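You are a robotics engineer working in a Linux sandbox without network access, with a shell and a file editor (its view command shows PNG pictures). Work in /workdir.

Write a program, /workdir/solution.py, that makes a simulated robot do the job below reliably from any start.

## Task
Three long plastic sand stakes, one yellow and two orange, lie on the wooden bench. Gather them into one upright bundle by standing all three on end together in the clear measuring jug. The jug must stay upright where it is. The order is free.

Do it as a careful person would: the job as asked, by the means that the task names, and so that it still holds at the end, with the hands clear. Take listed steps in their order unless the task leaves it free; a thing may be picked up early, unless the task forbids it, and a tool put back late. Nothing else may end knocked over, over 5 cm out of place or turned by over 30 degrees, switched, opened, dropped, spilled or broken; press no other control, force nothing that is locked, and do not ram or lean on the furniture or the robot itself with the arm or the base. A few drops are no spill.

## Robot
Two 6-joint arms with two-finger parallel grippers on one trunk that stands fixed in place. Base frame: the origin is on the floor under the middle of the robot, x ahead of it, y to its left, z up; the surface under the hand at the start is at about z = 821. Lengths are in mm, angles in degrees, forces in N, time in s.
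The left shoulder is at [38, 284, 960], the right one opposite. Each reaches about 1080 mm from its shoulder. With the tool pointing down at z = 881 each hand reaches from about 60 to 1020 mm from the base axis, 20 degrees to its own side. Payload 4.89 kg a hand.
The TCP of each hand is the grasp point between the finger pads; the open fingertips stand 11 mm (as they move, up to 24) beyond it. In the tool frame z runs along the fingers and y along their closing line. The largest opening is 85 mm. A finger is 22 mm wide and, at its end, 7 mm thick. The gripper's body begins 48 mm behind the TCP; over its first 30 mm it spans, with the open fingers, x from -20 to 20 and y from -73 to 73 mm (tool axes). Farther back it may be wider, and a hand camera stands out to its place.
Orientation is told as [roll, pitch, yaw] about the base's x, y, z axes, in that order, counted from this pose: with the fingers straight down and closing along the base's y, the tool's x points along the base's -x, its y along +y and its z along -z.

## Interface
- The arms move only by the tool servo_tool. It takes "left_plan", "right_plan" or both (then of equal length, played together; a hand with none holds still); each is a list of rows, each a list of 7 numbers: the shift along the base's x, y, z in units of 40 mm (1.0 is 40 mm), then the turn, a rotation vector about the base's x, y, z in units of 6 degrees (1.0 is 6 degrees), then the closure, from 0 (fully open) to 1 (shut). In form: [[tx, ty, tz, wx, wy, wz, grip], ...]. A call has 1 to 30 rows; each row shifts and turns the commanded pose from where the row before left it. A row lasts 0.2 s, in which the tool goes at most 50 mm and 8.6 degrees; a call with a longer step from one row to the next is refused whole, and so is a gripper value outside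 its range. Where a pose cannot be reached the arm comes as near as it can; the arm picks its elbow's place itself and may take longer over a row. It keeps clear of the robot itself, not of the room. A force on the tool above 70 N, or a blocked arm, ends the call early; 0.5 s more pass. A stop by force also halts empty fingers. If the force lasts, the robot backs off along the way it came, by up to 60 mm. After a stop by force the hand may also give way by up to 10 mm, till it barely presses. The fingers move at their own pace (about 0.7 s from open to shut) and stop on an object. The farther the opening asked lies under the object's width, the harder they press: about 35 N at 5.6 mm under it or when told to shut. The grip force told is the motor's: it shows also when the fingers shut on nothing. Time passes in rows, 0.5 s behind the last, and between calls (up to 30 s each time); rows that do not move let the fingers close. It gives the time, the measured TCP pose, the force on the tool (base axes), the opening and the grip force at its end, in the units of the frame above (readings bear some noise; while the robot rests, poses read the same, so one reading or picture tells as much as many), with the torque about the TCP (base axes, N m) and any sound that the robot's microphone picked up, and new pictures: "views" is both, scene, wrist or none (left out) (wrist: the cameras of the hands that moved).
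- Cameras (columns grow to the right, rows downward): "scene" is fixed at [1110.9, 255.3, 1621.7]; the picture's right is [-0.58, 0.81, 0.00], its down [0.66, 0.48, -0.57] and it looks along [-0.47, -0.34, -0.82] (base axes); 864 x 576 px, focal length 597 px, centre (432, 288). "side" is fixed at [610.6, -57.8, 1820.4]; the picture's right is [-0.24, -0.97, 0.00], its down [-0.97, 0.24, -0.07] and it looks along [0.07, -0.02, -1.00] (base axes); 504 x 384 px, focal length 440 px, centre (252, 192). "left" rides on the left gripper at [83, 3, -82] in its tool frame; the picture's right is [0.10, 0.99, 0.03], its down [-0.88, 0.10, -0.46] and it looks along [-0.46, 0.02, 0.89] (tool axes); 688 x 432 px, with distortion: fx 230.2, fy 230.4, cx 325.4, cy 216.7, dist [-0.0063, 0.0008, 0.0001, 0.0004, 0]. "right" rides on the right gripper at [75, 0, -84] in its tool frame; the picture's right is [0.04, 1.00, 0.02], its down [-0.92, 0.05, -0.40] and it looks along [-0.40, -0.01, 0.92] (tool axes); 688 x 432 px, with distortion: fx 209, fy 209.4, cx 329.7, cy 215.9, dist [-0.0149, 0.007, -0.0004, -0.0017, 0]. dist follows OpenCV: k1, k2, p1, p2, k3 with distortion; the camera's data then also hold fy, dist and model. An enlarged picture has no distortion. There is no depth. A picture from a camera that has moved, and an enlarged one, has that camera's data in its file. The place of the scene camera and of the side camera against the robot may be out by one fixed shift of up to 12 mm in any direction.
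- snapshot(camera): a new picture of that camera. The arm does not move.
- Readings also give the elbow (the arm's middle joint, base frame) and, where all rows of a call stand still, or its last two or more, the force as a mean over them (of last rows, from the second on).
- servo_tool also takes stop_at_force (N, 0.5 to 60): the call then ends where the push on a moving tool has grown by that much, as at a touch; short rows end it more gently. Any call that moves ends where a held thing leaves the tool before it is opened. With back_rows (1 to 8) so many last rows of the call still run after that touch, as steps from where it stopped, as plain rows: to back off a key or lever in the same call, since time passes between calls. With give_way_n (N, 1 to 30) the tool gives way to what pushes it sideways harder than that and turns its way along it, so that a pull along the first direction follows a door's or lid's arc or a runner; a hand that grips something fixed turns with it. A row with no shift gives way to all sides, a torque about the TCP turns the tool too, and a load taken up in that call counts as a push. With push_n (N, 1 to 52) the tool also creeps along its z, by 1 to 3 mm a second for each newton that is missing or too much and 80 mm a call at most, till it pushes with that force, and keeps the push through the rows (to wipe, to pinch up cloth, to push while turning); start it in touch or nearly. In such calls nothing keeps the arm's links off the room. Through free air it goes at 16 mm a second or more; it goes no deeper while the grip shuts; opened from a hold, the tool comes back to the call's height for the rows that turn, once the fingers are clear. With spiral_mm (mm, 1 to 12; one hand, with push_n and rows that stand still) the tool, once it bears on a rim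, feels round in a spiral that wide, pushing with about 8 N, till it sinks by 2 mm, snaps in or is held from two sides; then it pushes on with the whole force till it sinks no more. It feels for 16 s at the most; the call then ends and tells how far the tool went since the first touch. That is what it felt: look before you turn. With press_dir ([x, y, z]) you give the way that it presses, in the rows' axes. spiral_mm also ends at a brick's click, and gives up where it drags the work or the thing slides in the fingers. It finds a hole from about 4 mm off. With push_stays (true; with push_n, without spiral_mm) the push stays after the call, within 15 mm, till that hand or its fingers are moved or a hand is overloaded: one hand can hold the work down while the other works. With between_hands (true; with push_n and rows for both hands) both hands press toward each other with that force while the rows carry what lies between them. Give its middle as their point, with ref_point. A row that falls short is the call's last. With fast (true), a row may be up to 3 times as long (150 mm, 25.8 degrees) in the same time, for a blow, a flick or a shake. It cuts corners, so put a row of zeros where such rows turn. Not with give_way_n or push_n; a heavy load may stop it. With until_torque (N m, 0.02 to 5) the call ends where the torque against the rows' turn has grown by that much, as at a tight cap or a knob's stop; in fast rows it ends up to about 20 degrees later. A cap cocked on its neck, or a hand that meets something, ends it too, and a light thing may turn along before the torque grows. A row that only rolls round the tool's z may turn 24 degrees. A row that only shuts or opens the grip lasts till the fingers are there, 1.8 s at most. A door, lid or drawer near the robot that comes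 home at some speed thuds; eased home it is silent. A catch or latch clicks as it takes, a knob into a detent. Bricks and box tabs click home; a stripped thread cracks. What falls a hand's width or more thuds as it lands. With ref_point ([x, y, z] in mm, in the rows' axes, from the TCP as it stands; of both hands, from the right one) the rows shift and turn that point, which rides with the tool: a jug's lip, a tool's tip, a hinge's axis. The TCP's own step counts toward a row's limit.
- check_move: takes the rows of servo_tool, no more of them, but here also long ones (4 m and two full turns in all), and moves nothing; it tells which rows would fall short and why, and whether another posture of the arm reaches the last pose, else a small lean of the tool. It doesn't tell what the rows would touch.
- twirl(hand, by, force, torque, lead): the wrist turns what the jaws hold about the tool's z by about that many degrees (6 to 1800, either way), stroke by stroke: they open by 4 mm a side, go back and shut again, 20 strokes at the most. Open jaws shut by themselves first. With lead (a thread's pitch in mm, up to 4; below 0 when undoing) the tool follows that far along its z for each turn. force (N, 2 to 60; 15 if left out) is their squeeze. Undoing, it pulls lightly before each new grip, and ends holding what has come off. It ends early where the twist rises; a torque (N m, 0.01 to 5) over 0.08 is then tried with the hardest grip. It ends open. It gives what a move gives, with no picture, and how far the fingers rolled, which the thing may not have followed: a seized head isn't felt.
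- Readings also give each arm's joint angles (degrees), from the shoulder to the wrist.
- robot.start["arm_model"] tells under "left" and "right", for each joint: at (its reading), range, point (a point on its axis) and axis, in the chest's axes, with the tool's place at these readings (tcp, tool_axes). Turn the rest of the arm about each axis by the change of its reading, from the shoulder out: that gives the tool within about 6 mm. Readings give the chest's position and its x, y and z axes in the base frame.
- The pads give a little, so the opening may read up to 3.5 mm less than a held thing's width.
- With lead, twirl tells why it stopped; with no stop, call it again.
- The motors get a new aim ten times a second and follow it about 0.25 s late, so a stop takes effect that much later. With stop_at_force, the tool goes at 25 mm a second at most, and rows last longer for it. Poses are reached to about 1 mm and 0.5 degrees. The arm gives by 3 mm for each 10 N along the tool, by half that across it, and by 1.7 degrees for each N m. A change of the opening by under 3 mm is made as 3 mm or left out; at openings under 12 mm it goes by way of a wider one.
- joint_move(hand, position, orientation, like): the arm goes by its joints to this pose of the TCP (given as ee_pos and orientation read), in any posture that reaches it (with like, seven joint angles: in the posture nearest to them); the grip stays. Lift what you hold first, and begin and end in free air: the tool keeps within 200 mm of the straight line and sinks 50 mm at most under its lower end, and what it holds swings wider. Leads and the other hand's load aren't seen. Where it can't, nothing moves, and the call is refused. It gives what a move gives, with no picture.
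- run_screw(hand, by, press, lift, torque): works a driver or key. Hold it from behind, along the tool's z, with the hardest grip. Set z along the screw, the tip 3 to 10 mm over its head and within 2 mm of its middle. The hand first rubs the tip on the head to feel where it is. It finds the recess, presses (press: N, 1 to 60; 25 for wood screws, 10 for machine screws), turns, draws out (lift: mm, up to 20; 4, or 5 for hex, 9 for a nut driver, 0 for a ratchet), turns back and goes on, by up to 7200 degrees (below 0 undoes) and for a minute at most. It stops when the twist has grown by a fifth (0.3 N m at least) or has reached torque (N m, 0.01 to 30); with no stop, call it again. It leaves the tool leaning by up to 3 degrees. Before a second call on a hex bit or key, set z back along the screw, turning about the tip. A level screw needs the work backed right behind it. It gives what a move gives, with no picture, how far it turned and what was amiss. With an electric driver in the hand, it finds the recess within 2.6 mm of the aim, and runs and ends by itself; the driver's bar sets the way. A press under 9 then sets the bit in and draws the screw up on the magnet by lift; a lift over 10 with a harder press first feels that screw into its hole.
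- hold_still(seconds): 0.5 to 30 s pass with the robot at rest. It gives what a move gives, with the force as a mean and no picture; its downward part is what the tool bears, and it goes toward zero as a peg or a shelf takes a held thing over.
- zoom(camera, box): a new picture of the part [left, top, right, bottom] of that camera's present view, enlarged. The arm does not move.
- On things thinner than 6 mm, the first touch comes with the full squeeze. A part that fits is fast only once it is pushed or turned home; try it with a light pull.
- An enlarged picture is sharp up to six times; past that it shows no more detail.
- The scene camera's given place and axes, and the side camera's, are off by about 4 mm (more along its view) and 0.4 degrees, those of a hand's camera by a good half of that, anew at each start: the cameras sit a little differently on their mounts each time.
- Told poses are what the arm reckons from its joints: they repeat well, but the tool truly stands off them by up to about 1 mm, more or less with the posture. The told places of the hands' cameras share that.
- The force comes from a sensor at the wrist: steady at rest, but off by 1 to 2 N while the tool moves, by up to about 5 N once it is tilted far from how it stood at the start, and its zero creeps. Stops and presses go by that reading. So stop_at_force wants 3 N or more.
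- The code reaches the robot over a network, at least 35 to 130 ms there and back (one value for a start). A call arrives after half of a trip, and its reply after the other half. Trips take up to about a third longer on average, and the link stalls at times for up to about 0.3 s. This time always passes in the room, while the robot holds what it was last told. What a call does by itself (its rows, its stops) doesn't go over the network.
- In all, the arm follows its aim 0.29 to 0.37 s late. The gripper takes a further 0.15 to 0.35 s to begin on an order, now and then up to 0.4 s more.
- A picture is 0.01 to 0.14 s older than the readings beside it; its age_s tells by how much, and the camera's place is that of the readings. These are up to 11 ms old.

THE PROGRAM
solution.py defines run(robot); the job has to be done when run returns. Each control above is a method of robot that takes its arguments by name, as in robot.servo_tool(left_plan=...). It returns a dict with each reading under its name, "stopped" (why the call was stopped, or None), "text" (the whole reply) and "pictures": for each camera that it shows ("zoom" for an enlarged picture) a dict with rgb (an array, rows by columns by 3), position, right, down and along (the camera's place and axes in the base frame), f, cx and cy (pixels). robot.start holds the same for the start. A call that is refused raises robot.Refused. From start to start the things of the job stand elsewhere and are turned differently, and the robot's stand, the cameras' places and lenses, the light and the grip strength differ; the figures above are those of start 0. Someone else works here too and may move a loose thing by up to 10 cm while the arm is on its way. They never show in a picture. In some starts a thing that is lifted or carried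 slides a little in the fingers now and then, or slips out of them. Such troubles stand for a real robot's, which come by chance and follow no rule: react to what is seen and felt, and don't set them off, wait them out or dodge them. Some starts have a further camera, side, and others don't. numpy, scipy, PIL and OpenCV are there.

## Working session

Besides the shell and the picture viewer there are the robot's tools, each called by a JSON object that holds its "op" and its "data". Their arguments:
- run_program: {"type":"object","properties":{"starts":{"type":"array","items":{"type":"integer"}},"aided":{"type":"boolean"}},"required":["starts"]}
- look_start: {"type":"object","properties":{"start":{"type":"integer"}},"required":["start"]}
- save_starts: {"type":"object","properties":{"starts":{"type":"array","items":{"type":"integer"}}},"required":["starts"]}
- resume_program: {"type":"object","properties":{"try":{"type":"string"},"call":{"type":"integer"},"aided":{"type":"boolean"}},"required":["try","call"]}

Start 0 reads:
time: 0.0
left_ee_pos: [594.6, 199.6, 1061.4]
left_orientation: [0.0, -0.1, -0.1]
left_force: [0.0, 0.0, 0.0]
left_ft_torque: [0.0, 0.0, 0.0]
left_finger_gap: 85.0
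left_grasp_force: 0.0
left_joint angles: [9.0, 10.5, 0.0, 90.5, 101.0, 90.0, 9.0]
left_elbow: [135.0, 400.9, 1378.1]
right_ee_pos: [619.9, -342.4, 1060.4]
right_orientation: [0.0, 0.0, -0.2]
right_force: [0.0, 0.0, 0.0]
right_ft_torque: [0.0, 0.0, 0.0]
right_finger_gap: 85.0
right_grasp_force: 0.0
right_joint angles: [-5.8, 8.8, 0.0, 92.6, 101.4, 90.0, -5.6]
right_elbow: [124.9, -420.1, 1380.0]
chest position: [-0.2, -0.2, 960.0]
chest axes: [[1.0, -0.0003, 0.0], [0.0003, 1.0, 0.0], [0.0, 0.0, 1.0]]
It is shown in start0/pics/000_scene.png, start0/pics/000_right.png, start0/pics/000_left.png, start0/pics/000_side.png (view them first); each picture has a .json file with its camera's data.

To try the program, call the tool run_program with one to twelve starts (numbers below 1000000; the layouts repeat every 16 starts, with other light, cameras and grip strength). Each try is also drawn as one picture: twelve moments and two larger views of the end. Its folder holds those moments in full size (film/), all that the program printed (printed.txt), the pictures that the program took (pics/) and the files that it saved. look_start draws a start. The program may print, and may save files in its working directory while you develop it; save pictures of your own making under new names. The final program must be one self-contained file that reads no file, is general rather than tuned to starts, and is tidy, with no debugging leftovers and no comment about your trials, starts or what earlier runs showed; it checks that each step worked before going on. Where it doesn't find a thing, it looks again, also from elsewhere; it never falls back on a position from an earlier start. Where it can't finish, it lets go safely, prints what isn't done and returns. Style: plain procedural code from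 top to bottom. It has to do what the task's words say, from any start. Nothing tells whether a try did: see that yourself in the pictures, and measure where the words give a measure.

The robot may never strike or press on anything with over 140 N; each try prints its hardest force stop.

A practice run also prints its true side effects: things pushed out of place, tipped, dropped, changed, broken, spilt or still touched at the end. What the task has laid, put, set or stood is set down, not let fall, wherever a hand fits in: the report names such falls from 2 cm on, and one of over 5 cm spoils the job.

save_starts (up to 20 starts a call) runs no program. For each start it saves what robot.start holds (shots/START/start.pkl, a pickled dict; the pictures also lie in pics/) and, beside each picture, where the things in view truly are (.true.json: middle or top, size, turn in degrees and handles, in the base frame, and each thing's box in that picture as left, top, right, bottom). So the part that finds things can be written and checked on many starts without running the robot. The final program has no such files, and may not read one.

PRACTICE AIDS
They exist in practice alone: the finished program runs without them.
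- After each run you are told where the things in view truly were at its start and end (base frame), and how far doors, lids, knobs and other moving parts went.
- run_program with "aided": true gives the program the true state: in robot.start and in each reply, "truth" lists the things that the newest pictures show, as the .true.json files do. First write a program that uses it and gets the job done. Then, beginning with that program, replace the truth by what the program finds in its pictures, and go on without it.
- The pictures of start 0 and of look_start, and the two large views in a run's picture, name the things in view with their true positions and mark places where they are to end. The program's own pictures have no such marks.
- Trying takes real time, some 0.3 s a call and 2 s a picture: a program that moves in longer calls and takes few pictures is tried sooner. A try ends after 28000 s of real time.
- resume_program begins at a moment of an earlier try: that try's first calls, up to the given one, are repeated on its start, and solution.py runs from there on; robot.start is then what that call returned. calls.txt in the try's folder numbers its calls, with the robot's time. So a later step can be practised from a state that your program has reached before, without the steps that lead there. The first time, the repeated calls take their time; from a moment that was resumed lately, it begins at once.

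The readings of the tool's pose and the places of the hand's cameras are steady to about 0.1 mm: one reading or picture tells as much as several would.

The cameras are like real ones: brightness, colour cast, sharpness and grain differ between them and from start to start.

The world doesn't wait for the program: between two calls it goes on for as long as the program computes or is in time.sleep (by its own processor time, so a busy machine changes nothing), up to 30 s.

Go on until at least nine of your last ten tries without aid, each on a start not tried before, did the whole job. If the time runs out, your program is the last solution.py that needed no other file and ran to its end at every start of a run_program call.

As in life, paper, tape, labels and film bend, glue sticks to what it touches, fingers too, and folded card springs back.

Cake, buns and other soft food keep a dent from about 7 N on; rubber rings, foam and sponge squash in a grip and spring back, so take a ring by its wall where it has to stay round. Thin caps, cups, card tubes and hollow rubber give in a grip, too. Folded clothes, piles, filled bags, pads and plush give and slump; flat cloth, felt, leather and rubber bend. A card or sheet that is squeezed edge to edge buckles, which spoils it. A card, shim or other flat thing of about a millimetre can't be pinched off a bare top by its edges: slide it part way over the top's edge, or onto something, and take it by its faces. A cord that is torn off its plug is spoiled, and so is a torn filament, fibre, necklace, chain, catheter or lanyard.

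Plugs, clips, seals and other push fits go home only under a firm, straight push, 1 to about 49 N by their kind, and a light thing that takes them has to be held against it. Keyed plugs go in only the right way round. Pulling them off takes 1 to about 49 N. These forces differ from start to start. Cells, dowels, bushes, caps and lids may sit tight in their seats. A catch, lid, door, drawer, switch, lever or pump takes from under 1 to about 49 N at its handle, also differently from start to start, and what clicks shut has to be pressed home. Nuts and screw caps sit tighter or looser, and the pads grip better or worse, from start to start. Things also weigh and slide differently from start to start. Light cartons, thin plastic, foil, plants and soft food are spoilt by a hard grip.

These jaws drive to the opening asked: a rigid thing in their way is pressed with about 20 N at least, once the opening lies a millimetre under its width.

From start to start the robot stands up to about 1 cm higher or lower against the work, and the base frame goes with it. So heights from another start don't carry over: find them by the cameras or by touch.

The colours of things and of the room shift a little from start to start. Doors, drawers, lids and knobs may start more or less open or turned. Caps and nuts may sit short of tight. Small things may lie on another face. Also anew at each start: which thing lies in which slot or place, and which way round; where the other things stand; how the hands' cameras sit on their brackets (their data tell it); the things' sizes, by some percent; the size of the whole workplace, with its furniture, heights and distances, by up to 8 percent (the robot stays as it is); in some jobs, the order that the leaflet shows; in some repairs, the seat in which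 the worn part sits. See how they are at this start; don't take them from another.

```bash
cd /workdir; ls -laR . | head -50; cat start0/pics/*.json; nproc; python3 -V
```

```text
.:
total 16
drwxr-xr-x  4 agent agent 4096 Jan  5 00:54 .
drwxr-xr-x 22 root  root  4096 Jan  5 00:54 ..
drwxr-xr-x  2 agent agent 4096 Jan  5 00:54 pics
drwxr-xr-x  3 agent agent 4096 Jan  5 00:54 start0

./pics:
total 8
drwxr-xr-x 2 agent agent 4096 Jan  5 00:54 .
drwxr-xr-x 4 agent agent 4096 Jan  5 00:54 ..

./start0:
total 12
drwxr-xr-x 3 agent agent 4096 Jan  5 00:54 .
drwxr-xr-x 4 agent agent 4096 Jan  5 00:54 ..
drwxr-xr-x 2 agent agent 4096 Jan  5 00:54 pics

./start0/pics:
total 1948
drwxr-xr-x 2 agent agent   4096 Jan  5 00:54 .
drwxr-xr-x 3 agent agent   4096 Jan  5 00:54 ..
-rw-r--r-- 1 agent agent    273 Jan  1  1970 000_left.json
-rw-r--r-- 1 agent agent 449714 Jan  1  1970 000_left.png
-rw-r--r-- 1 agent agent    277 Jan  1  1970 000_right.json
-rw-r--r-- 1 agent agent 445591 Jan  1  1970 000_right.png
-rw-r--r-- 1 agent agent    195 Jan  1  1970 000_scene.json
-rw-r--r-- 1 agent agent 732010 Jan  1  1970 000_scene.png
-rw-r--r-- 1 agent agent    197 Jan  1  1970 000_side.json
-rw-r--r-- 1 agent agent 337981 Jan  1  1970 000_side.png
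{"position": [510.6, 203.0, 1144.2], "right": [-0.0946, 0.995, -0.0327], "down": [0.8835, 0.099, 0.4579], "along": [0.4588, 0.0144, -0.8884], "f": 230.2, "cx": 325.4, "cy": 216.7, "fy": 230.4, "dist": [-0.0063, 0.0008, 0.0001, 0.0004, 0], "model": "radial", "age_s": 0.019}{"position": [544.1, -342.0, 1145.5], "right": [-0.0362, 0.9991, -0.0244], "down": [0.9172, 0.0429, 0.3959], "along": [0.3966, -0.0081, -0.918], "f": 209.0, "cx": 329.7, "cy": 215.9, "fy": 209.4, "dist": [-0.0149, 0.007, -0.0004, -0.0017, 0], "model": "radial", "age_s": 0.032}{"position": [1110.9, 255.3, 1621.7], "right": [-0.584, 0.8117, 0.0], "down": [0.6643, 0.478, -0.5747], "along": [-0.4665, -0.3356, -0.8184], "f": 596.8, "cx": 432.0, "cy": 288.0, "age_s": 0.035}{"position": [610.6, -57.8, 1820.4], "right": [-0.2428, -0.9701, 0.0], "down": [-0.9678, 0.2422, -0.0677], "along": [0.0657, -0.0164, -0.9977], "f": 440.2, "cx": 252.0, "cy": 192.0, "age_s": 0.047}2
Python 3.13.15
```

View /workdir/start0/pics/000_scene.png

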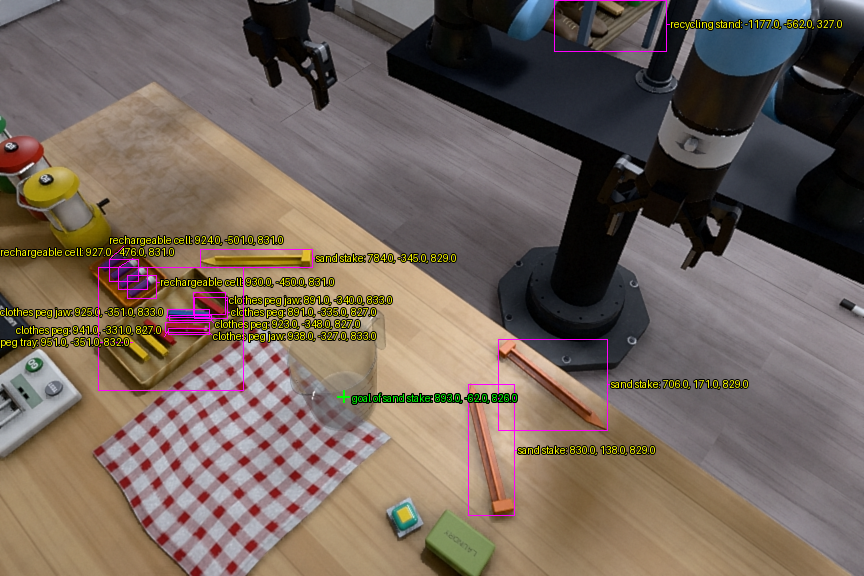

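View /workdir/start0/pics/000_right.png

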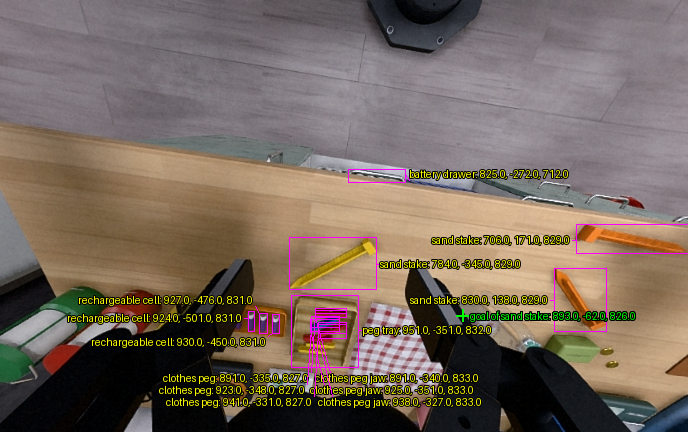

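View /workdir/start0/pics/000_left.png

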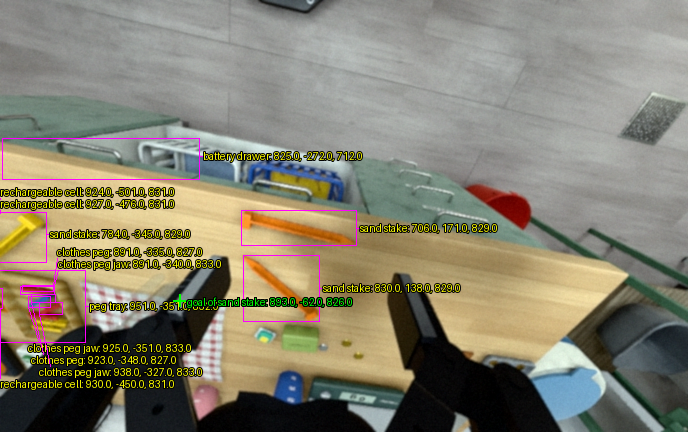

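View /workdir/start0/pics/000_side.png

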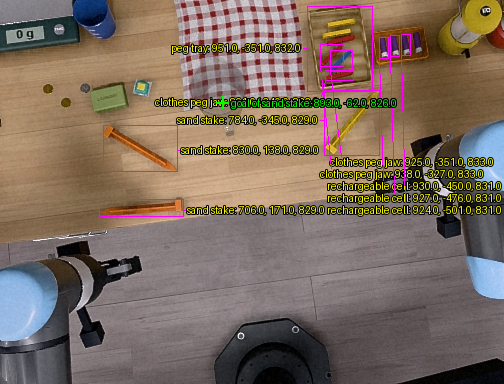

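{"op": "save_starts", "data": {"starts": [0,1,2,3,4,5,6,7,8,9,10,11,12,13,14,15]}}

```text
shots/0: start.pkl, pics/000_scene.true.json, pics/000_right.true.json, pics/000_left.true.json, pics/000_side.true.json
shots/1: start.pkl, pics/000_scene.true.json, pics/000_right.true.json, pics/000_left.true.json, pics/000_side.true.json
shots/2: start.pkl, pics/000_scene.true.json, pics/000_right.true.json, pics/000_left.true.json, pics/000_side.true.json
shots/3: start.pkl, pics/000_scene.true.json, pics/000_right.true.json, pics/000_left.true.json, pics/000_side.true.json
shots/4: start.pkl, pics/000_scene.true.json, pics/000_right.true.json, pics/000_left.true.json, pics/000_side.true.json
shots/5: start.pkl, pics/000_scene.true.json, pics/000_right.true.json, pics/000_left.true.json, pics/000_side.true.json
shots/6: start.pkl, pics/000_scene.true.json, pics/000_right.true.json, pics/000_left.true.json, pics/000_side.true.json
shots/7: start.pkl, pics/000_scene.true.json, pics/000_right.true.json, pics/000_left.true.json, pics/000_side.true.json
shots/8: start.pkl, pics/000_scene.true.json, pics/000_right.true.json, pics/000_left.true.json, pics/000_side.true.json
shots/9: start.pkl, pics/000_scene.true.json, pics/000_right.true.json, pics/000_left.true.json, pics/000_side.true.json
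shots/10: start.pkl, pics/000_scene.true.json, pics/000_right.true.json, pics/000_left.true.json, pics/000_side.true.json
shots/11: start.pkl, pics/000_scene.true.json, pics/000_right.true.json, pics/000_left.true.json, pics/000_side.true.json
shots/12: start.pkl, pics/000_scene.true.json, pics/000_right.true.json, pics/000_left.true.json, pics/000_side.true.json
shots/13: start.pkl, pics/000_scene.true.json, pics/000_right.true.json, pics/000_left.true.json, pics/000_side.true.json
shots/14: start.pkl, pics/000_scene.true.json, pics/000_right.true.json, pics/000_left.true.json, pics/000_side.true.json
shots/15: start.pkl, pics/000_scene.true.json, pics/000_right.true.json, pics/000_left.true.json, pics/000_side.true.json
```

```bash
cd /workdir; ls -R shots | head -40; cat shots/0/pics/*scene*.true.json
```

```text
shots:
0
1
10
11
12
13
14
15
2
3
4
5
6
7
8
9

shots/0:
pics
start.pkl

shots/0/pics:
000_left.json
000_left.png
000_left.true.json
000_right.json
000_right.png
000_right.true.json
000_scene.json
000_scene.png
000_scene.true.json
000_side.json
000_side.png
000_side.true.json

shots/1:
pics
start.pkl

{"time_s": 0.0, "things": [{"name": "sand stake", "centre": [784.0, -345.0, 829.0], "size": [186.0, 26.0, 16.0], "yaw": 126.0, "tilt": 0, "foot_top_z": [821.0, 837.0], "box": [200, 249, 312, 267]}, {"name": "jug", "top": [893.0, -62.0, 826.0], "size": [67.0, 67.0], "yaw": -179.0}, {"name": "recycling stand", "centre": [-1177.0, -562.0, 327.0], "size": [689.0, 326.0, 652.0], "yaw": 174.0, "tilt": 0, "foot_top_z": [2.0, 653.0], "box": [554, 0, 666, 51]}, {"name": "sand stake", "centre": [830.0, 138.0, 829.0], "size": [186.0, 26.0, 16.0], "yaw": 45.0, "tilt": 0, "foot_top_z": [821.0, 837.0], "box": [468, 384, 514, 515]}, {"name": "sand stake", "centre": [706.0, 171.0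, 829.0], "size": [186.0, 26.0, 16.0], "yaw": -100.0, "tilt": 0, "foot_top_z": [821.0, 837.0], "box": [498, 339, 607, 430]}, {"name": "clothes peg jaw", "centre": [891.0, -340.0, 833.0], "handles": [[891.0, -309.0, 836.0]], "moves": "turns", "axis": [-1.0, 0.0, 0.0], "pivot": [891.0, -337.0, 830.0], "now": -0.0, "shut_open": [0.0, 13.0], "box": [193, 292, 225, 314]}, {"name": "clothes peg", "centre": [891.0, -335.0, 827.0], "size": [64.0, 9.0, 6.0], "yaw": 90.0, "tilt": 0, "foot_top_z": [824.0, 830.0], "box": [194, 297, 227, 318]}, {"name": "clothes peg jaw", "centre": [925.0, -351.0, 833.0], "handles": [[909.0, -325.0, 836.0]], "moves": "turns", "axis": [-0.86, -0.51, 0.0], "pivot": [924.0, -349.0, 830.0], "now": -0.0, "shut_open": [0.0, 13.0], "box": [167, 309, 209, 317]}, {"name": "clothes peg", "centre": [923.0, -348.0, 827.0], "size": [64.0, 9.0, 6.0], "yaw": 120.0, "tilt": 0, "foot_top_z": [824.0, 830.0], "box": [169, 315, 211, 320]}, {"name": "clothes peg jaw", "centre": [938.0, -327.0, 833.0], "handles": [[954.0, -354.0, 836.0]], "moves": "turns", "axis": [0.88, 0.48, 0.0], "pivot": [940.0, -329.0, 830.0], "now": -0.0, "shut_open": [0.0, 13.0], "box": [165, 322, 209, 332]}, {"name": "clothes peg", "centre": [941.0, -331.0, 827.0], "size": [64.0, 9.0, 6.0], "yaw": -61.0, "tilt": 0, "foot_top_z": [824.0, 830.0], "box": [168, 328, 209, 334]}, {"name": "rechargeable cell", "centre": [930.0, -450.0, 831.0], "size": [13.0, 46.0, 13.0], "yaw": -96.0, "tilt": 0, "foot_top_z": [824.0, 838.0], "box": [127, 275, 156, 298]}, {"name": "peg tray", "centre": [951.0, -351.0, 832.0], "size": [121.0, 177.0, 23.0], "yaw": -96.0, "tilt": 0, "foot_top_z": [821.0, 844.0], "box": [98, 267, 243, 390]}, {"name": "rechargeable cell", "centre": [927.0, -476.0, 831.0], "size": [13.0, 46.0,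 13.0], "yaw": -96.0, "tilt": 0, "foot_top_z": [824.0, 838.0], "box": [118, 267, 147, 289]}, {"name": "battery drawer", "centre": [825.0, -272.0, 712.0], "handles": [[632.0, -251.0, 714.0]], "moves": "slides", "axis": [-0.99, 0.11, 0.0], "now": 0.0, "shut_open": [0.0, 335.0]}, {"name": "rechargeable cell", "centre": [924.0, -501.0, 831.0], "size": [13.0, 46.0, 13.0], "yaw": -96.0, "tilt": 0, "foot_top_z": [824.0, 838.0], "box": [109, 259, 138, 281]}]}
```

```bash
cd /workdir; cat > summ.py <<'E'
import json,glob,sys,pickle
for s in map(int,sys.argv[1:]):
    seen={}
    for f in sorted(glob.glob(f'shots/{s}/pics/*.true.json')):
        for t in json.load(open(f))['things']:
            if 'stake' in t['name'] or 'jug' in t['name']:
                k=(t['name'],tuple(t.get('centre',t.get('top'))))
                seen.setdefault(k,[t,[]])[1].append(f.split('_')[-1].split('.')[0])
    d=pickle.load(open(f'shots/{s}/start.pkl','rb'))
    print(s,list(d['pictures']),d['left_ee_pos'],d['right_ee_pos'],'scene',d['pictures']['scene']['position'],d['pictures']['scene']['f'], d['chest position'])
    for k,(t,c) in sorted(seen.items()):
        print('   ',k,t['size'],t['yaw'],t.get('tilt'),t.get('foot_top_z'),c)
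E
python3 summ.py $(seq 0 15); python3 -c "
import pickle
d=pickle.load(open('shots/0/start.pkl','rb'))
for k,v in d.items():
    if k!='pictures': print(k,':',v)
for c,p in d['pictures'].items(): print(c,{k:(v if k!='rgb' else v.shape) for k,v in p.items()})
"
```

```text
0 ['scene', 'right', 'left', 'side'] [594.6, 199.6, 1061.4] [619.9, -342.4, 1060.4] scene [1110.9  255.3 1621.7] 596.8 [-0.2, -0.2, 960.0]
    ('jug', (893.0, -62.0, 826.0)) [67.0, 67.0] -179.0 None None ['left', 'right', 'scene', 'side']
    ('sand stake', (706.0, 171.0, 829.0)) [186.0, 26.0, 16.0] -100.0 0 [821.0, 837.0] ['left', 'right', 'scene', 'side']
    ('sand stake', (784.0, -345.0, 829.0)) [186.0, 26.0, 16.0] 126.0 0 [821.0, 837.0] ['left', 'right', 'scene', 'side']
    ('sand stake', (830.0, 138.0, 829.0)) [186.0, 26.0, 16.0] 45.0 0 [821.0, 837.0] ['left', 'right', 'scene', 'side']
1 ['scene', 'right', 'left', 'side'] [539.4, 152.2, 1103.4] [607.3, -323.6, 1113.9] scene [1052.5 -668.4 1545.7] 645.6 [-0.0, 0.2, 960.0]
    ('jug', (742.0, -150.0, 855.0)) [69.0, 69.0] 136.0 None None ['left', 'right', 'scene', 'side']
    ('measuring jug', (732.0, -140.0, 921.0)) [167.0, 116.0, 140.0] 136.0 0 [851.0, 991.0] ['left', 'right', 'scene', 'side']
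    ('sand stake', (685.0, 241.0, 859.0)) [193.0, 27.0, 16.0] -95.0 0 [851.0, 867.0] ['left', 'right', 'scene', 'side']
    ('sand stake', (775.0, 208.0, 859.0)) [193.0, 27.0, 16.0] -100.0 0 [851.0, 867.0] ['left', 'right', 'scene', 'side']
    ('sand stake', (784.0, -425.0, 859.0)) [193.0, 27.0, 16.0] 148.0 0 [851.0, 867.0] ['left', 'right', 'scene', 'side']
2 ['scene', 'right', 'left', 'side'] [505.9, 344.3, 1098.3] [620.6, -213.6, 1041.7] scene [ 763.  -755.5 1489.5] 603.6 [-0.0, -0.1, 959.8]
    ('jug', (759.0, -59.0, 826.0)) [68.0, 68.0] -2.0 None None ['left', 'right', 'scene', 'side']
    ('measuring jug', (773.0, -59.0, 891.0)) [163.0, 113.0, 137.0] -2.0 0 [822.0, 959.0] ['left', 'right', 'scene', 'side']
    ('sand stake', (719.0, -291.0, 831.0)) [189.0, 26.0, 16.0] -84.0 0 [822.0, 839.0] ['left', 'right', 'scene', 'side']
    ('sand stake', (770.0, 311.0, 831.0)) [189.0, 26.0, 16.0] -99.0 0 [822.0, 839.0] ['left', 'right', 'scene', 'side']
    ('sand stake', (866.0, 370.0, 831.0)) [189.0, 26.0, 16.0] 100.0 0 [822.0, 839.0] ['left', 'right', 'scene', 'side']
3 ['scene', 'right', 'left', 'side'] [522.9, 396.5, 1075.8] [552.9, -91.8, 1079.3] scene [ 944.4  790.9 1700.8] 496.7 [-0.1, -0.0, 960.1]
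    ('jug', (823.0, 63.0, 833.0)) [68.0, 68.0] -161.0 None None ['left', 'right', 'scene', 'side']
    ('measuring jug', (810.0, 59.0, 898.0)) [164.0, 114.0, 137.0] -161.0 0 [829.0, 966.0] ['left', 'right', 'scene', 'side']
    ('sand stake', (770.0, 558.0, 837.0)) [189.0, 26.0, 16.0] -112.0 0 [829.0, 845.0] ['left', 'right', 'scene', 'side']
    ('sand stake', (789.0, 262.0, 837.0)) [189.0, 26.0, 16.0] 133.0 0 [829.0, 845.0] ['left', 'right', 'scene', 'side']
    ('sand stake', (810.0, -280.0, 837.0)) [189.0, 26.0, 16.0] 118.0 0 [829.0, 845.0] ['left', 'right', 'scene', 'side']
4 ['scene', 'right', 'left', 'side'] [542.8, 140.0, 1137.4] [480.3, -366.2, 1159.5] scene [1027.6 -472.4 1699. ] 733.8 [-0.0, 0.1, 959.8]
    ('jug', (831.0, -205.0, 841.0)) [68.0, 68.0] 169.0 None None ['left', 'right', 'scene', 'side']
    ('sand stake', (661.0, -401.0, 844.0)) [189.0, 26.0, 16.0] -100.0 0 [836.0, 852.0] ['left', 'right', 'scene', 'side']
    ('sand stake', (734.0, 184.0, 844.0)) [189.0, 26.0, 16.0] -51.0 0 [836.0, 852.0] ['left', 'right', 'scene', 'side']
    ('sand stake', (747.0, -56.0, 844.0)) [189.0, 26.0, 16.0] -18.0 0 [836.0, 852.0] ['left', 'right', 'scene', 'side']
5 ['scene', 'right', 'left', 'side'] [494.5, 264.0, 1140.8] [532.7, -172.2, 1159.2] scene [1030.3  607.6 1596.8] 576.6 [0.0, -0.0, 960.1]
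    ('jug', (757.0, 14.0, 899.0)) [73.0, 73.0] -21.0 None None ['left', 'right', 'scene', 'side']
    ('measuring jug', (771.0, 9.0, 969.0)) [177.0, 123.0, 148.0] -21.0 0 [894.0, 1043.0] ['left', 'right', 'scene', 'side']
    ('sand stake', (746.0, 308.0, 903.0)) [205.0, 29.0, 17.0] 34.0 0 [894.0, 912.0] ['left', 'right', 'scene', 'side']
    ('sand stake', (766.0, 199.0, 903.0)) [205.0, 29.0, 17.0] 5.0 0 [894.0, 912.0] ['left', 'right', 'scene', 'side']
    ('sand stake', (784.0, -367.0, 903.0)) [205.0, 29.0, 17.0] 45.0 0 [894.0, 912.0] ['left', 'right', 'scene', 'side']
6 ['scene', 'right', 'left', 'side'] [544.0, 379.8, 1109.9] [549.2, -112.7, 1072.5] scene [1162.   -88.7 1551. ] 647.4 [-0.0, 0.0, 960.1]
    ('jug', (888.0, 16.0, 821.0)) [67.0, 67.0] 155.0 None None ['left', 'right', 'scene', 'side']
    ('measuring jug', (875.0, 22.0, 885.0)) [162.0, 112.0, 136.0] 155.0 1 [815.0, 955.0] ['left', 'right', 'scene', 'side']
    ('sand stake', (704.0, 382.0, 824.0)) [187.0, 26.0, 16.0] 81.0 0 [816.0, 832.0] ['left', 'right', 'scene', 'side']
    ('sand stake', (729.0, -7.0, 824.0)) [187.0, 26.0, 16.0] 75.0 0 [816.0, 832.0] ['left', 'right', 'scene', 'side']
    ('sand stake', (783.0, 221.0, 824.0)) [187.0, 26.0, 16.0] -19.0 0 [816.0, 832.0] ['left', 'right', 'scene', 'side']
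7 ['scene', 'right', 'left', 'side'] [425.8, 209.0, 1253.9] [461.9, -107.9, 1190.5] scene [ 617.6  761.2 1723.3] 594.6 [-0.1, 0.1, 960.2]
    ('jug', (769.0, 25.0, 955.0)) [77.0, 77.0] -83.0 None None ['left', 'right', 'scene', 'side']
    ('measuring jug', (771.0, 10.0, 1029.0)) [185.0, 128.0, 155.0] -83.0 0 [951.0, 1106.0] ['left', 'right', 'scene', 'side']
    ('sand stake', (720.0, -340.0, 960.0)) [214.0, 30.0, 18.0] 68.0 0 [951.0, 969.0] ['left', 'right', 'scene', 'side']
    ('sand stake', (799.0, 206.0, 960.0)) [214.0, 30.0, 18.0] 4.0 0 [951.0, 969.0] ['left', 'right', 'scene', 'side']
    ('sand stake', (803.0, 381.0, 960.0)) [214.0, 30.0, 18.0] -40.0 0 [951.0, 969.0] ['left', 'right', 'scene', 'side']
8 ['scene', 'right', 'left', 'side'] [499.6, 255.3, 1149.5] [464.1, -97.9, 1163.5] scene [1118.7  705.7 1440.5] 594.9 [0.1, -0.0, 959.9]
    ('jug', (775.0, 55.0, 854.0)) [69.0, 69.0] -177.0 None None ['left', 'right', 'scene', 'side']
    ('measuring jug', (761.0, 54.0, 920.0)) [167.0, 115.0, 139.0] -177.0 0 [850.0, 989.0] ['left', 'right', 'scene', 'side']
    ('sand stake', (675.0, 259.0, 858.0)) [192.0, 27.0, 16.0] -69.0 0 [850.0, 866.0] ['left', 'right', 'scene', 'side']
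    ('sand stake', (814.0, 351.0, 858.0)) [192.0, 27.0, 16.0] 66.0 0 [850.0, 866.0] ['left', 'right', 'scene', 'side']
    ('sand stake', (847.0, -171.0, 858.0)) [192.0, 27.0, 16.0] 93.0 0 [850.0, 866.0] ['left', 'right', 'scene', 'side']
9 ['scene', 'right', 'left', 'side'] [682.7, 333.1, 1051.9] [537.4, -159.4, 1121.7] scene [1205.3  311.2 1675.7] 669.2 [-0.1, 0.1, 960.0]
    ('jug', (821.0, 38.0, 828.0)) [67.0, 67.0] 9.0 None None ['left', 'right', 'scene', 'side']
    ('measuring jug', (835.0, 40.0, 891.0)) [161.0, 112.0, 135.0] 9.0 0 [824.0, 959.0] ['left', 'right', 'scene', 'side']
    ('sand stake', (779.0, -346.0, 832.0)) [186.0, 26.0, 16.0] 95.0 0 [824.0, 840.0] ['left', 'right', 'scene', 'side']
    ('sand stake', (808.0, 312.0, 832.0)) [186.0, 26.0, 16.0] 97.0 0 [824.0, 840.0] ['left', 'right', 'scene', 'side']
    ('sand stake', (817.0, 186.0, 832.0)) [186.0, 26.0, 16.0] -8.0 0 [824.0, 840.0] ['left', 'right', 'scene', 'side']
10 ['scene', 'right', 'left', 'side'] [522.8, 202.4, 1198.4] [492.0, -267.9, 1181.7] scene [1057.4 -608.9 1801.5] 703.4 [0.1, -0.1, 959.9]
    ('jug', (791.0, -157.0, 950.0)) [77.0, 77.0] -113.0 None None ['left', 'right', 'scene', 'side']
    ('measuring jug', (785.0, -171.0, 1024.0)) [186.0, 129.0, 156.0] -113.0 0 [946.0, 1102.0] ['left', 'right', 'scene', 'side']
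    ('sand stake', (663.0, -432.0, 955.0)) [215.0, 30.0, 18.0] 88.0 0 [946.0, 964.0] ['left', 'right', 'scene', 'side']
    ('sand stake', (761.0, 83.0, 955.0)) [215.0, 30.0, 18.0] -66.0 0 [946.0, 964.0] ['left', 'right', 'scene', 'side']
    ('sand stake', (791.0, 246.0, 955.0)) [215.0, 30.0, 18.0] -177.0 0 [946.0, 964.0] ['left', 'right', 'scene', 'side']
11 ['scene', 'right', 'left', 'side'] [555.8, 249.6, 1178.2] [433.8, -192.0, 1252.9] scene [ 774.   595.6 1849.6] 485.9 [0.0, -0.0, 959.9]
    ('jug', (759.0, -98.0, 935.0)) [76.0, 76.0] 51.0 None None ['left', 'right', 'scene', 'side']
    ('measuring jug', (769.0, -86.0, 1007.0)) [183.0, 127.0, 153.0] 51.0 0 [930.0, 1084.0] ['left', 'right', 'scene', 'side']
    ('sand stake', (671.0, 153.0, 939.0)) [211.0, 30.0, 18.0] -73.0 0 [930.0, 948.0] ['left', 'right', 'scene', 'side']
    ('sand stake', (694.0, 390.0, 939.0)) [211.0, 30.0, 18.0] 61.0 0 [930.0, 948.0] ['left', 'right', 'scene', 'side']
    ('sand stake', (768.0, -391.0, 939.0)) [211.0, 30.0, 18.0] -100.0 0 [930.0, 948.0] ['left', 'right', 'scene', 'side']
12 ['scene', 'right', 'left', 'side'] [657.9, 451.7, 1042.4] [540.2, -149.9, 1064.1] scene [1089.2 -160.9 1682.1] 677.5 [0.1, 0.1, 959.8]
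    ('jug', (818.0, -177.0, 819.0)) [66.0, 66.0] -177.0 None None ['left', 'right', 'scene', 'side']
    ('measuring jug', (805.0, -178.0, 882.0)) [160.0, 111.0, 134.0] -177.0 0 [815.0, 949.0] ['left', 'right', 'scene', 'side']
    ('sand stake', (730.0, 444.0, 823.0)) [184.0, 26.0, 16.0] -36.0 0 [815.0, 831.0] ['left', 'right', 'scene', 'side']
    ('sand stake', (733.0, 10.0, 823.0)) [184.0, 26.0, 16.0] 118.0 0 [815.0, 831.0] ['left', 'right', 'scene', 'side']
    ('sand stake', (764.0, 231.0, 823.0)) [184.0, 26.0, 16.0] 179.0 0 [815.0, 831.0] ['left', 'right', 'scene', 'side']
13 ['scene', 'right', 'left', 'side'] [517.7, 214.8, 1156.2] [496.8, -258.9, 1233.8] scene [1140.1 -505.2 1720.7] 601.5 [0.2, -0.0, 960.0]
    ('jug', (815.0, -67.0, 917.0)) [74.0, 74.0] 162.0 None None ['left', 'right', 'scene', 'side']
    ('measuring jug', (801.0, -63.0, 989.0)) [180.0, 125.0, 151.0] 162.0 0 [913.0, 1064.0] ['left', 'right', 'scene', 'side']
    ('sand stake', (741.0, 62.0, 922.0)) [208.0, 29.0, 18.0] 161.0 0 [913.0, 931.0] ['left', 'right', 'scene', 'side']
    ('sand stake', (743.0, -412.0, 922.0)) [208.0, 29.0, 18.0] -167.0 0 [913.0, 931.0] ['left', 'right', 'scene', 'side']
    ('sand stake', (746.0, 414.0, 922.0)) [208.0, 29.0, 18.0] -145.0 0 [913.0, 931.0] ['left', 'right', 'scene', 'side']
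14 ['scene', 'right', 'left', 'side'] [493.9, 264.7, 1150.6] [533.3, -172.2, 1133.5] scene [ 989.1  617.  1644.4] 551.3 [-0.0, -0.2, 960.0]
    ('jug', (743.0, 54.0, 846.0)) [68.0, 68.0] -146.0 None None ['left', 'right', 'scene', 'side']
    ('measuring jug', (732.0, 46.0, 912.0)) [165.0, 114.0, 138.0] -146.0 0 [842.0, 981.0] ['left', 'right', 'scene', 'side']
    ('sand stake', (718.0, 230.0, 851.0)) [191.0, 27.0, 16.0] -12.0 0 [842.0, 859.0] ['left', 'right', 'scene', 'side']
    ('sand stake', (719.0, 414.0, 851.0)) [191.0, 27.0, 16.0] -43.0 0 [842.0, 859.0] ['left', 'right', 'scene', 'side']
    ('sand stake', (771.0, -194.0, 851.0)) [191.0, 27.0, 16.0] -67.0 0 [842.0, 859.0] ['left', 'right', 'scene', 'side']
15 ['scene', 'right', 'left', 'side'] [642.4, 341.6, 1126.2] [575.4, -250.5, 1056.5] scene [ 994.9 -637.7 1505.3] 649.5 [0.0, -0.1, 959.9]
    ('jug', (827.0, -68.0, 814.0)) [67.0, 67.0] 26.0 None None ['left', 'right', 'scene', 'side']
    ('measuring jug', (839.0, -62.0, 878.0)) [161.0, 112.0, 135.0] 26.0 0 [811.0, 946.0] ['left', 'right', 'scene', 'side']
    ('sand stake', (753.0, 150.0, 819.0)) [186.0, 26.0, 16.0] -3.0 0 [811.0, 827.0] ['left', 'right', 'scene', 'side']
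    ('sand stake', (758.0, -279.0, 819.0)) [186.0, 26.0, 16.0] 37.0 0 [811.0, 827.0] ['left', 'right', 'scene', 'side']
    ('sand stake', (839.0, 424.0, 819.0)) [186.0, 26.0, 16.0] 179.0 0 [811.0, 827.0] ['left', 'right', 'scene', 'side']
stopped : None
text : time: 0.0
left_ee_pos: [594.6, 199.6, 1061.4]
left_orientation: [0.0, -0.1, -0.1]
left_force: [0.0, 0.0, 0.0]
left_ft_torque: [0.0, 0.0, 0.0]
left_finger_gap: 85.0
left_grasp_force: 0.0
left_joint angles: [9.0, 10.5, 0.0, 90.5, 101.0, 90.0, 9.0]
left_elbow: [135.0, 400.9, 1378.1]
right_ee_pos: [619.9, -342.4, 1060.4]
right_orientation: [0.0, 0.0, -0.2]
right_force: [0.0, 0.0, 0.0]
right_ft_torque: [0.0, 0.0, 0.0]
right_finger_gap: 85.0
right_grasp_force: 0.0
right_joint angles: [-5.8, 8.8, 0.0, 92.6, 101.4, 90.0, -5.6]
right_elbow: [124.9, -420.1, 1380.0]
chest position: [-0.2, -0.2, 960.0]
chest axes: [[1.0, -0.0003, 0.0], [0.0003, 1.0, 0.0], [0.0, 0.0, 1.0]]
time : 0.0
left_ee_pos : [594.6, 199.6, 1061.4]
left_orientation : [0.0, -0.1, -0.1]
left_force : [0.0, 0.0, 0.0]
left_ft_torque : [0.0, 0.0, 0.0]
left_finger_gap : 85.0
left_grasp_force : 0.0
left_joint angles : [9.0, 10.5, 0.0, 90.5, 101.0, 90.0, 9.0]
left_elbow : [135.0, 400.9, 1378.1]
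right_ee_pos : [619.9, -342.4, 1060.4]
right_orientation : [0.0, 0.0, -0.2]
right_force : [0.0, 0.0, 0.0]
right_ft_torque : [0.0, 0.0, 0.0]
right_finger_gap : 85.0
right_grasp_force : 0.0
right_joint angles : [-5.8, 8.8, 0.0, 92.6, 101.4, 90.0, -5.6]
right_elbow : [124.9, -420.1, 1380.0]
chest position : [-0.2, -0.2, 960.0]
chest axes : [[1.0, -0.0003, 0.0], [0.0003, 1.0, 0.0], [0.0, 0.0, 1.0]]
arm_model : {'left': {'at': [9.01, 10.47, 0.0, 90.48, 101.03, 90.01, 8.97], 'range': [[-170.0, 170.0], [-95.0, 112.0], [0.0, 0.0], [2.0, 164.0], [-66.0, 273.0], [-170.0, 170.0], [-175.0, 175.0]], 'point': [[60.0, 420.0, 0.0], [38.4, 283.7, 0.0], [38.4, 283.7, 0.0], [135.2, 401.0, 417.9], [515.3, 340.7, 343.4], [495.4, 215.3, 343.4], [594.3, 199.6, 243.6]], 'axis': [[0.0, 0.0, -1.0], [0.1566, 0.9877, 0.0], [0.0, 0.0, 0.0], [0.1566, 0.9877, 0.0], [-0.1566, -0.9877, 0.0], [0.9877, -0.1566, 0.0013], [-0.0013, 0.0, 1.0]], 'slides': [False, False, False, False, False, False, False], 'tcp': [594.5, 199.6, 101.5], 'tool_axes': [[-1.0, 0.0008, -0.0013], [0.0008, 1.0, 0.0], [0.0013, 0.0, -1.0]]}, 'right': {'at': [-5.82, 8.79, 0.0, 92.61, 101.36, 89.96, -5.62], 'range': [[-170.0, 170.0], [-95.0, 112.0], [0.0, 0.0], [2.0, 164.0], [-66.0, 273.0], [-170.0, 170.0], [-175.0, 175.0]], 'point': [[60.0, -420.0, 0.0], [74.0, -282.7, 0.0], [74.0, -282.7, 0.0], [125.3, -419.6, 420.0], [507.6, -458.6, 342.5], [520.5, -332.2, 342.5], [619.9, -342.3, 242.5]], 'axis': [[0.0, 0.0, 1.0], [0.1014, 0.9948, 0.0], [0.0, 0.0, 0.0], [0.1014, 0.9948, 0.0], [-0.1014, -0.9948, 0.0], [-0.9948, 0.1014, 0.0006], [-0.0006, 0.0007, -1.0]], 'slides': [False, False, False, False, False, False, False], 'tcp': [619.8, -342.2, 100.4], 'tool_axes': [[-1.0, 0.0035, 0.0006], [0.0035, 1.0, 0.0007], [-0.0006, 0.0007, -1.0]]}}
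scene {'position': array([1110.9,  255.3, 1621.7]), 'right': array([-0.584 ,  0.8117,  0.    ]), 'down': array([ 0.6643,  0.478 , -0.5747]), 'along': array([-0.4665, -0.3356, -0.8184]), 'f': 596.8, 'cx': 432.0, 'cy': 288.0, 'age_s': 0.035, 'rgb': (576, 864, 3)}
right {'position': array([ 544.1, -342. , 1145.5]), 'right': array([-0.0362,  0.9991, -0.0244]), 'down': array([0.9172, 0.0429, 0.3959]), 'along': array([ 0.3966, -0.0081, -0.918 ]), 'f': 209.0, 'cx': 329.7, 'cy': 215.9, 'fy': 209.4, 'dist': array([-0.0149,  0.007 , -0.0004, -0.0017,  0.    ]), 'model': 'radial', 'age_s': 0.032, 'rgb': (432, 688, 3)}
left {'position': array([ 510.6,  203. , 1144.2]), 'right': array([-0.0946,  0.995 , -0.0327]), 'down': array([0.8835, 0.099 , 0.4579]), 'along': array([ 0.4588,  0.0144, -0.8884]), 'f': 230.2, 'cx': 325.4, 'cy': 216.7, 'fy': 230.4, 'dist': array([-0.0063,  0.0008,  0.0001,  0.0004,  0.    ]), 'model': 'radial', 'age_s': 0.019, 'rgb': (432, 688, 3)}
side {'position': array([ 610.6,  -57.8, 1820.4]), 'right': array([-0.2428, -0.9701,  0.    ]), 'down': array([-0.9678,  0.2422, -0.0677]), 'along': array([ 0.0657, -0.0164, -0.9977]), 'f': 440.2, 'cx': 252.0, 'cy': 192.0, 'age_s': 0.047, 'rgb': (384, 504, 3)}
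```

```bash
cd /workdir; mkdir -p v; cat > mont.py <<'E'
import pickle,sys,numpy as np,cv2
cam=sys.argv[1]; out=sys.argv[2]; ss=list(map(int,sys.argv[3:]))
ims=[]
for s in ss:
    d=pickle.load(open(f'shots/{s}/start.pkl','rb'))
    im=np.array(d['pictures'][cam]['rgb'])[:,:,::-1].copy()
    cv2.putText(im,str(s),(10,30),0,1,(0,255,0),2); ims.append(im)
while len(ims)%2: ims.append(ims[0]*0)
cv2.imwrite(out,np.vstack([np.hstack(ims[i:i+2]) for i in range(0,len(ims),2)]))
E
python3 mont.py scene v/s0.png 0 1 2 3; python3 mont.py scene v/s1.png 4 5 6 7;python3 mont.py scene v/s2.png 8 9 10 11;python3 mont.py scene v/s3.png 12 13 14 15
```

```text
(no output)
```

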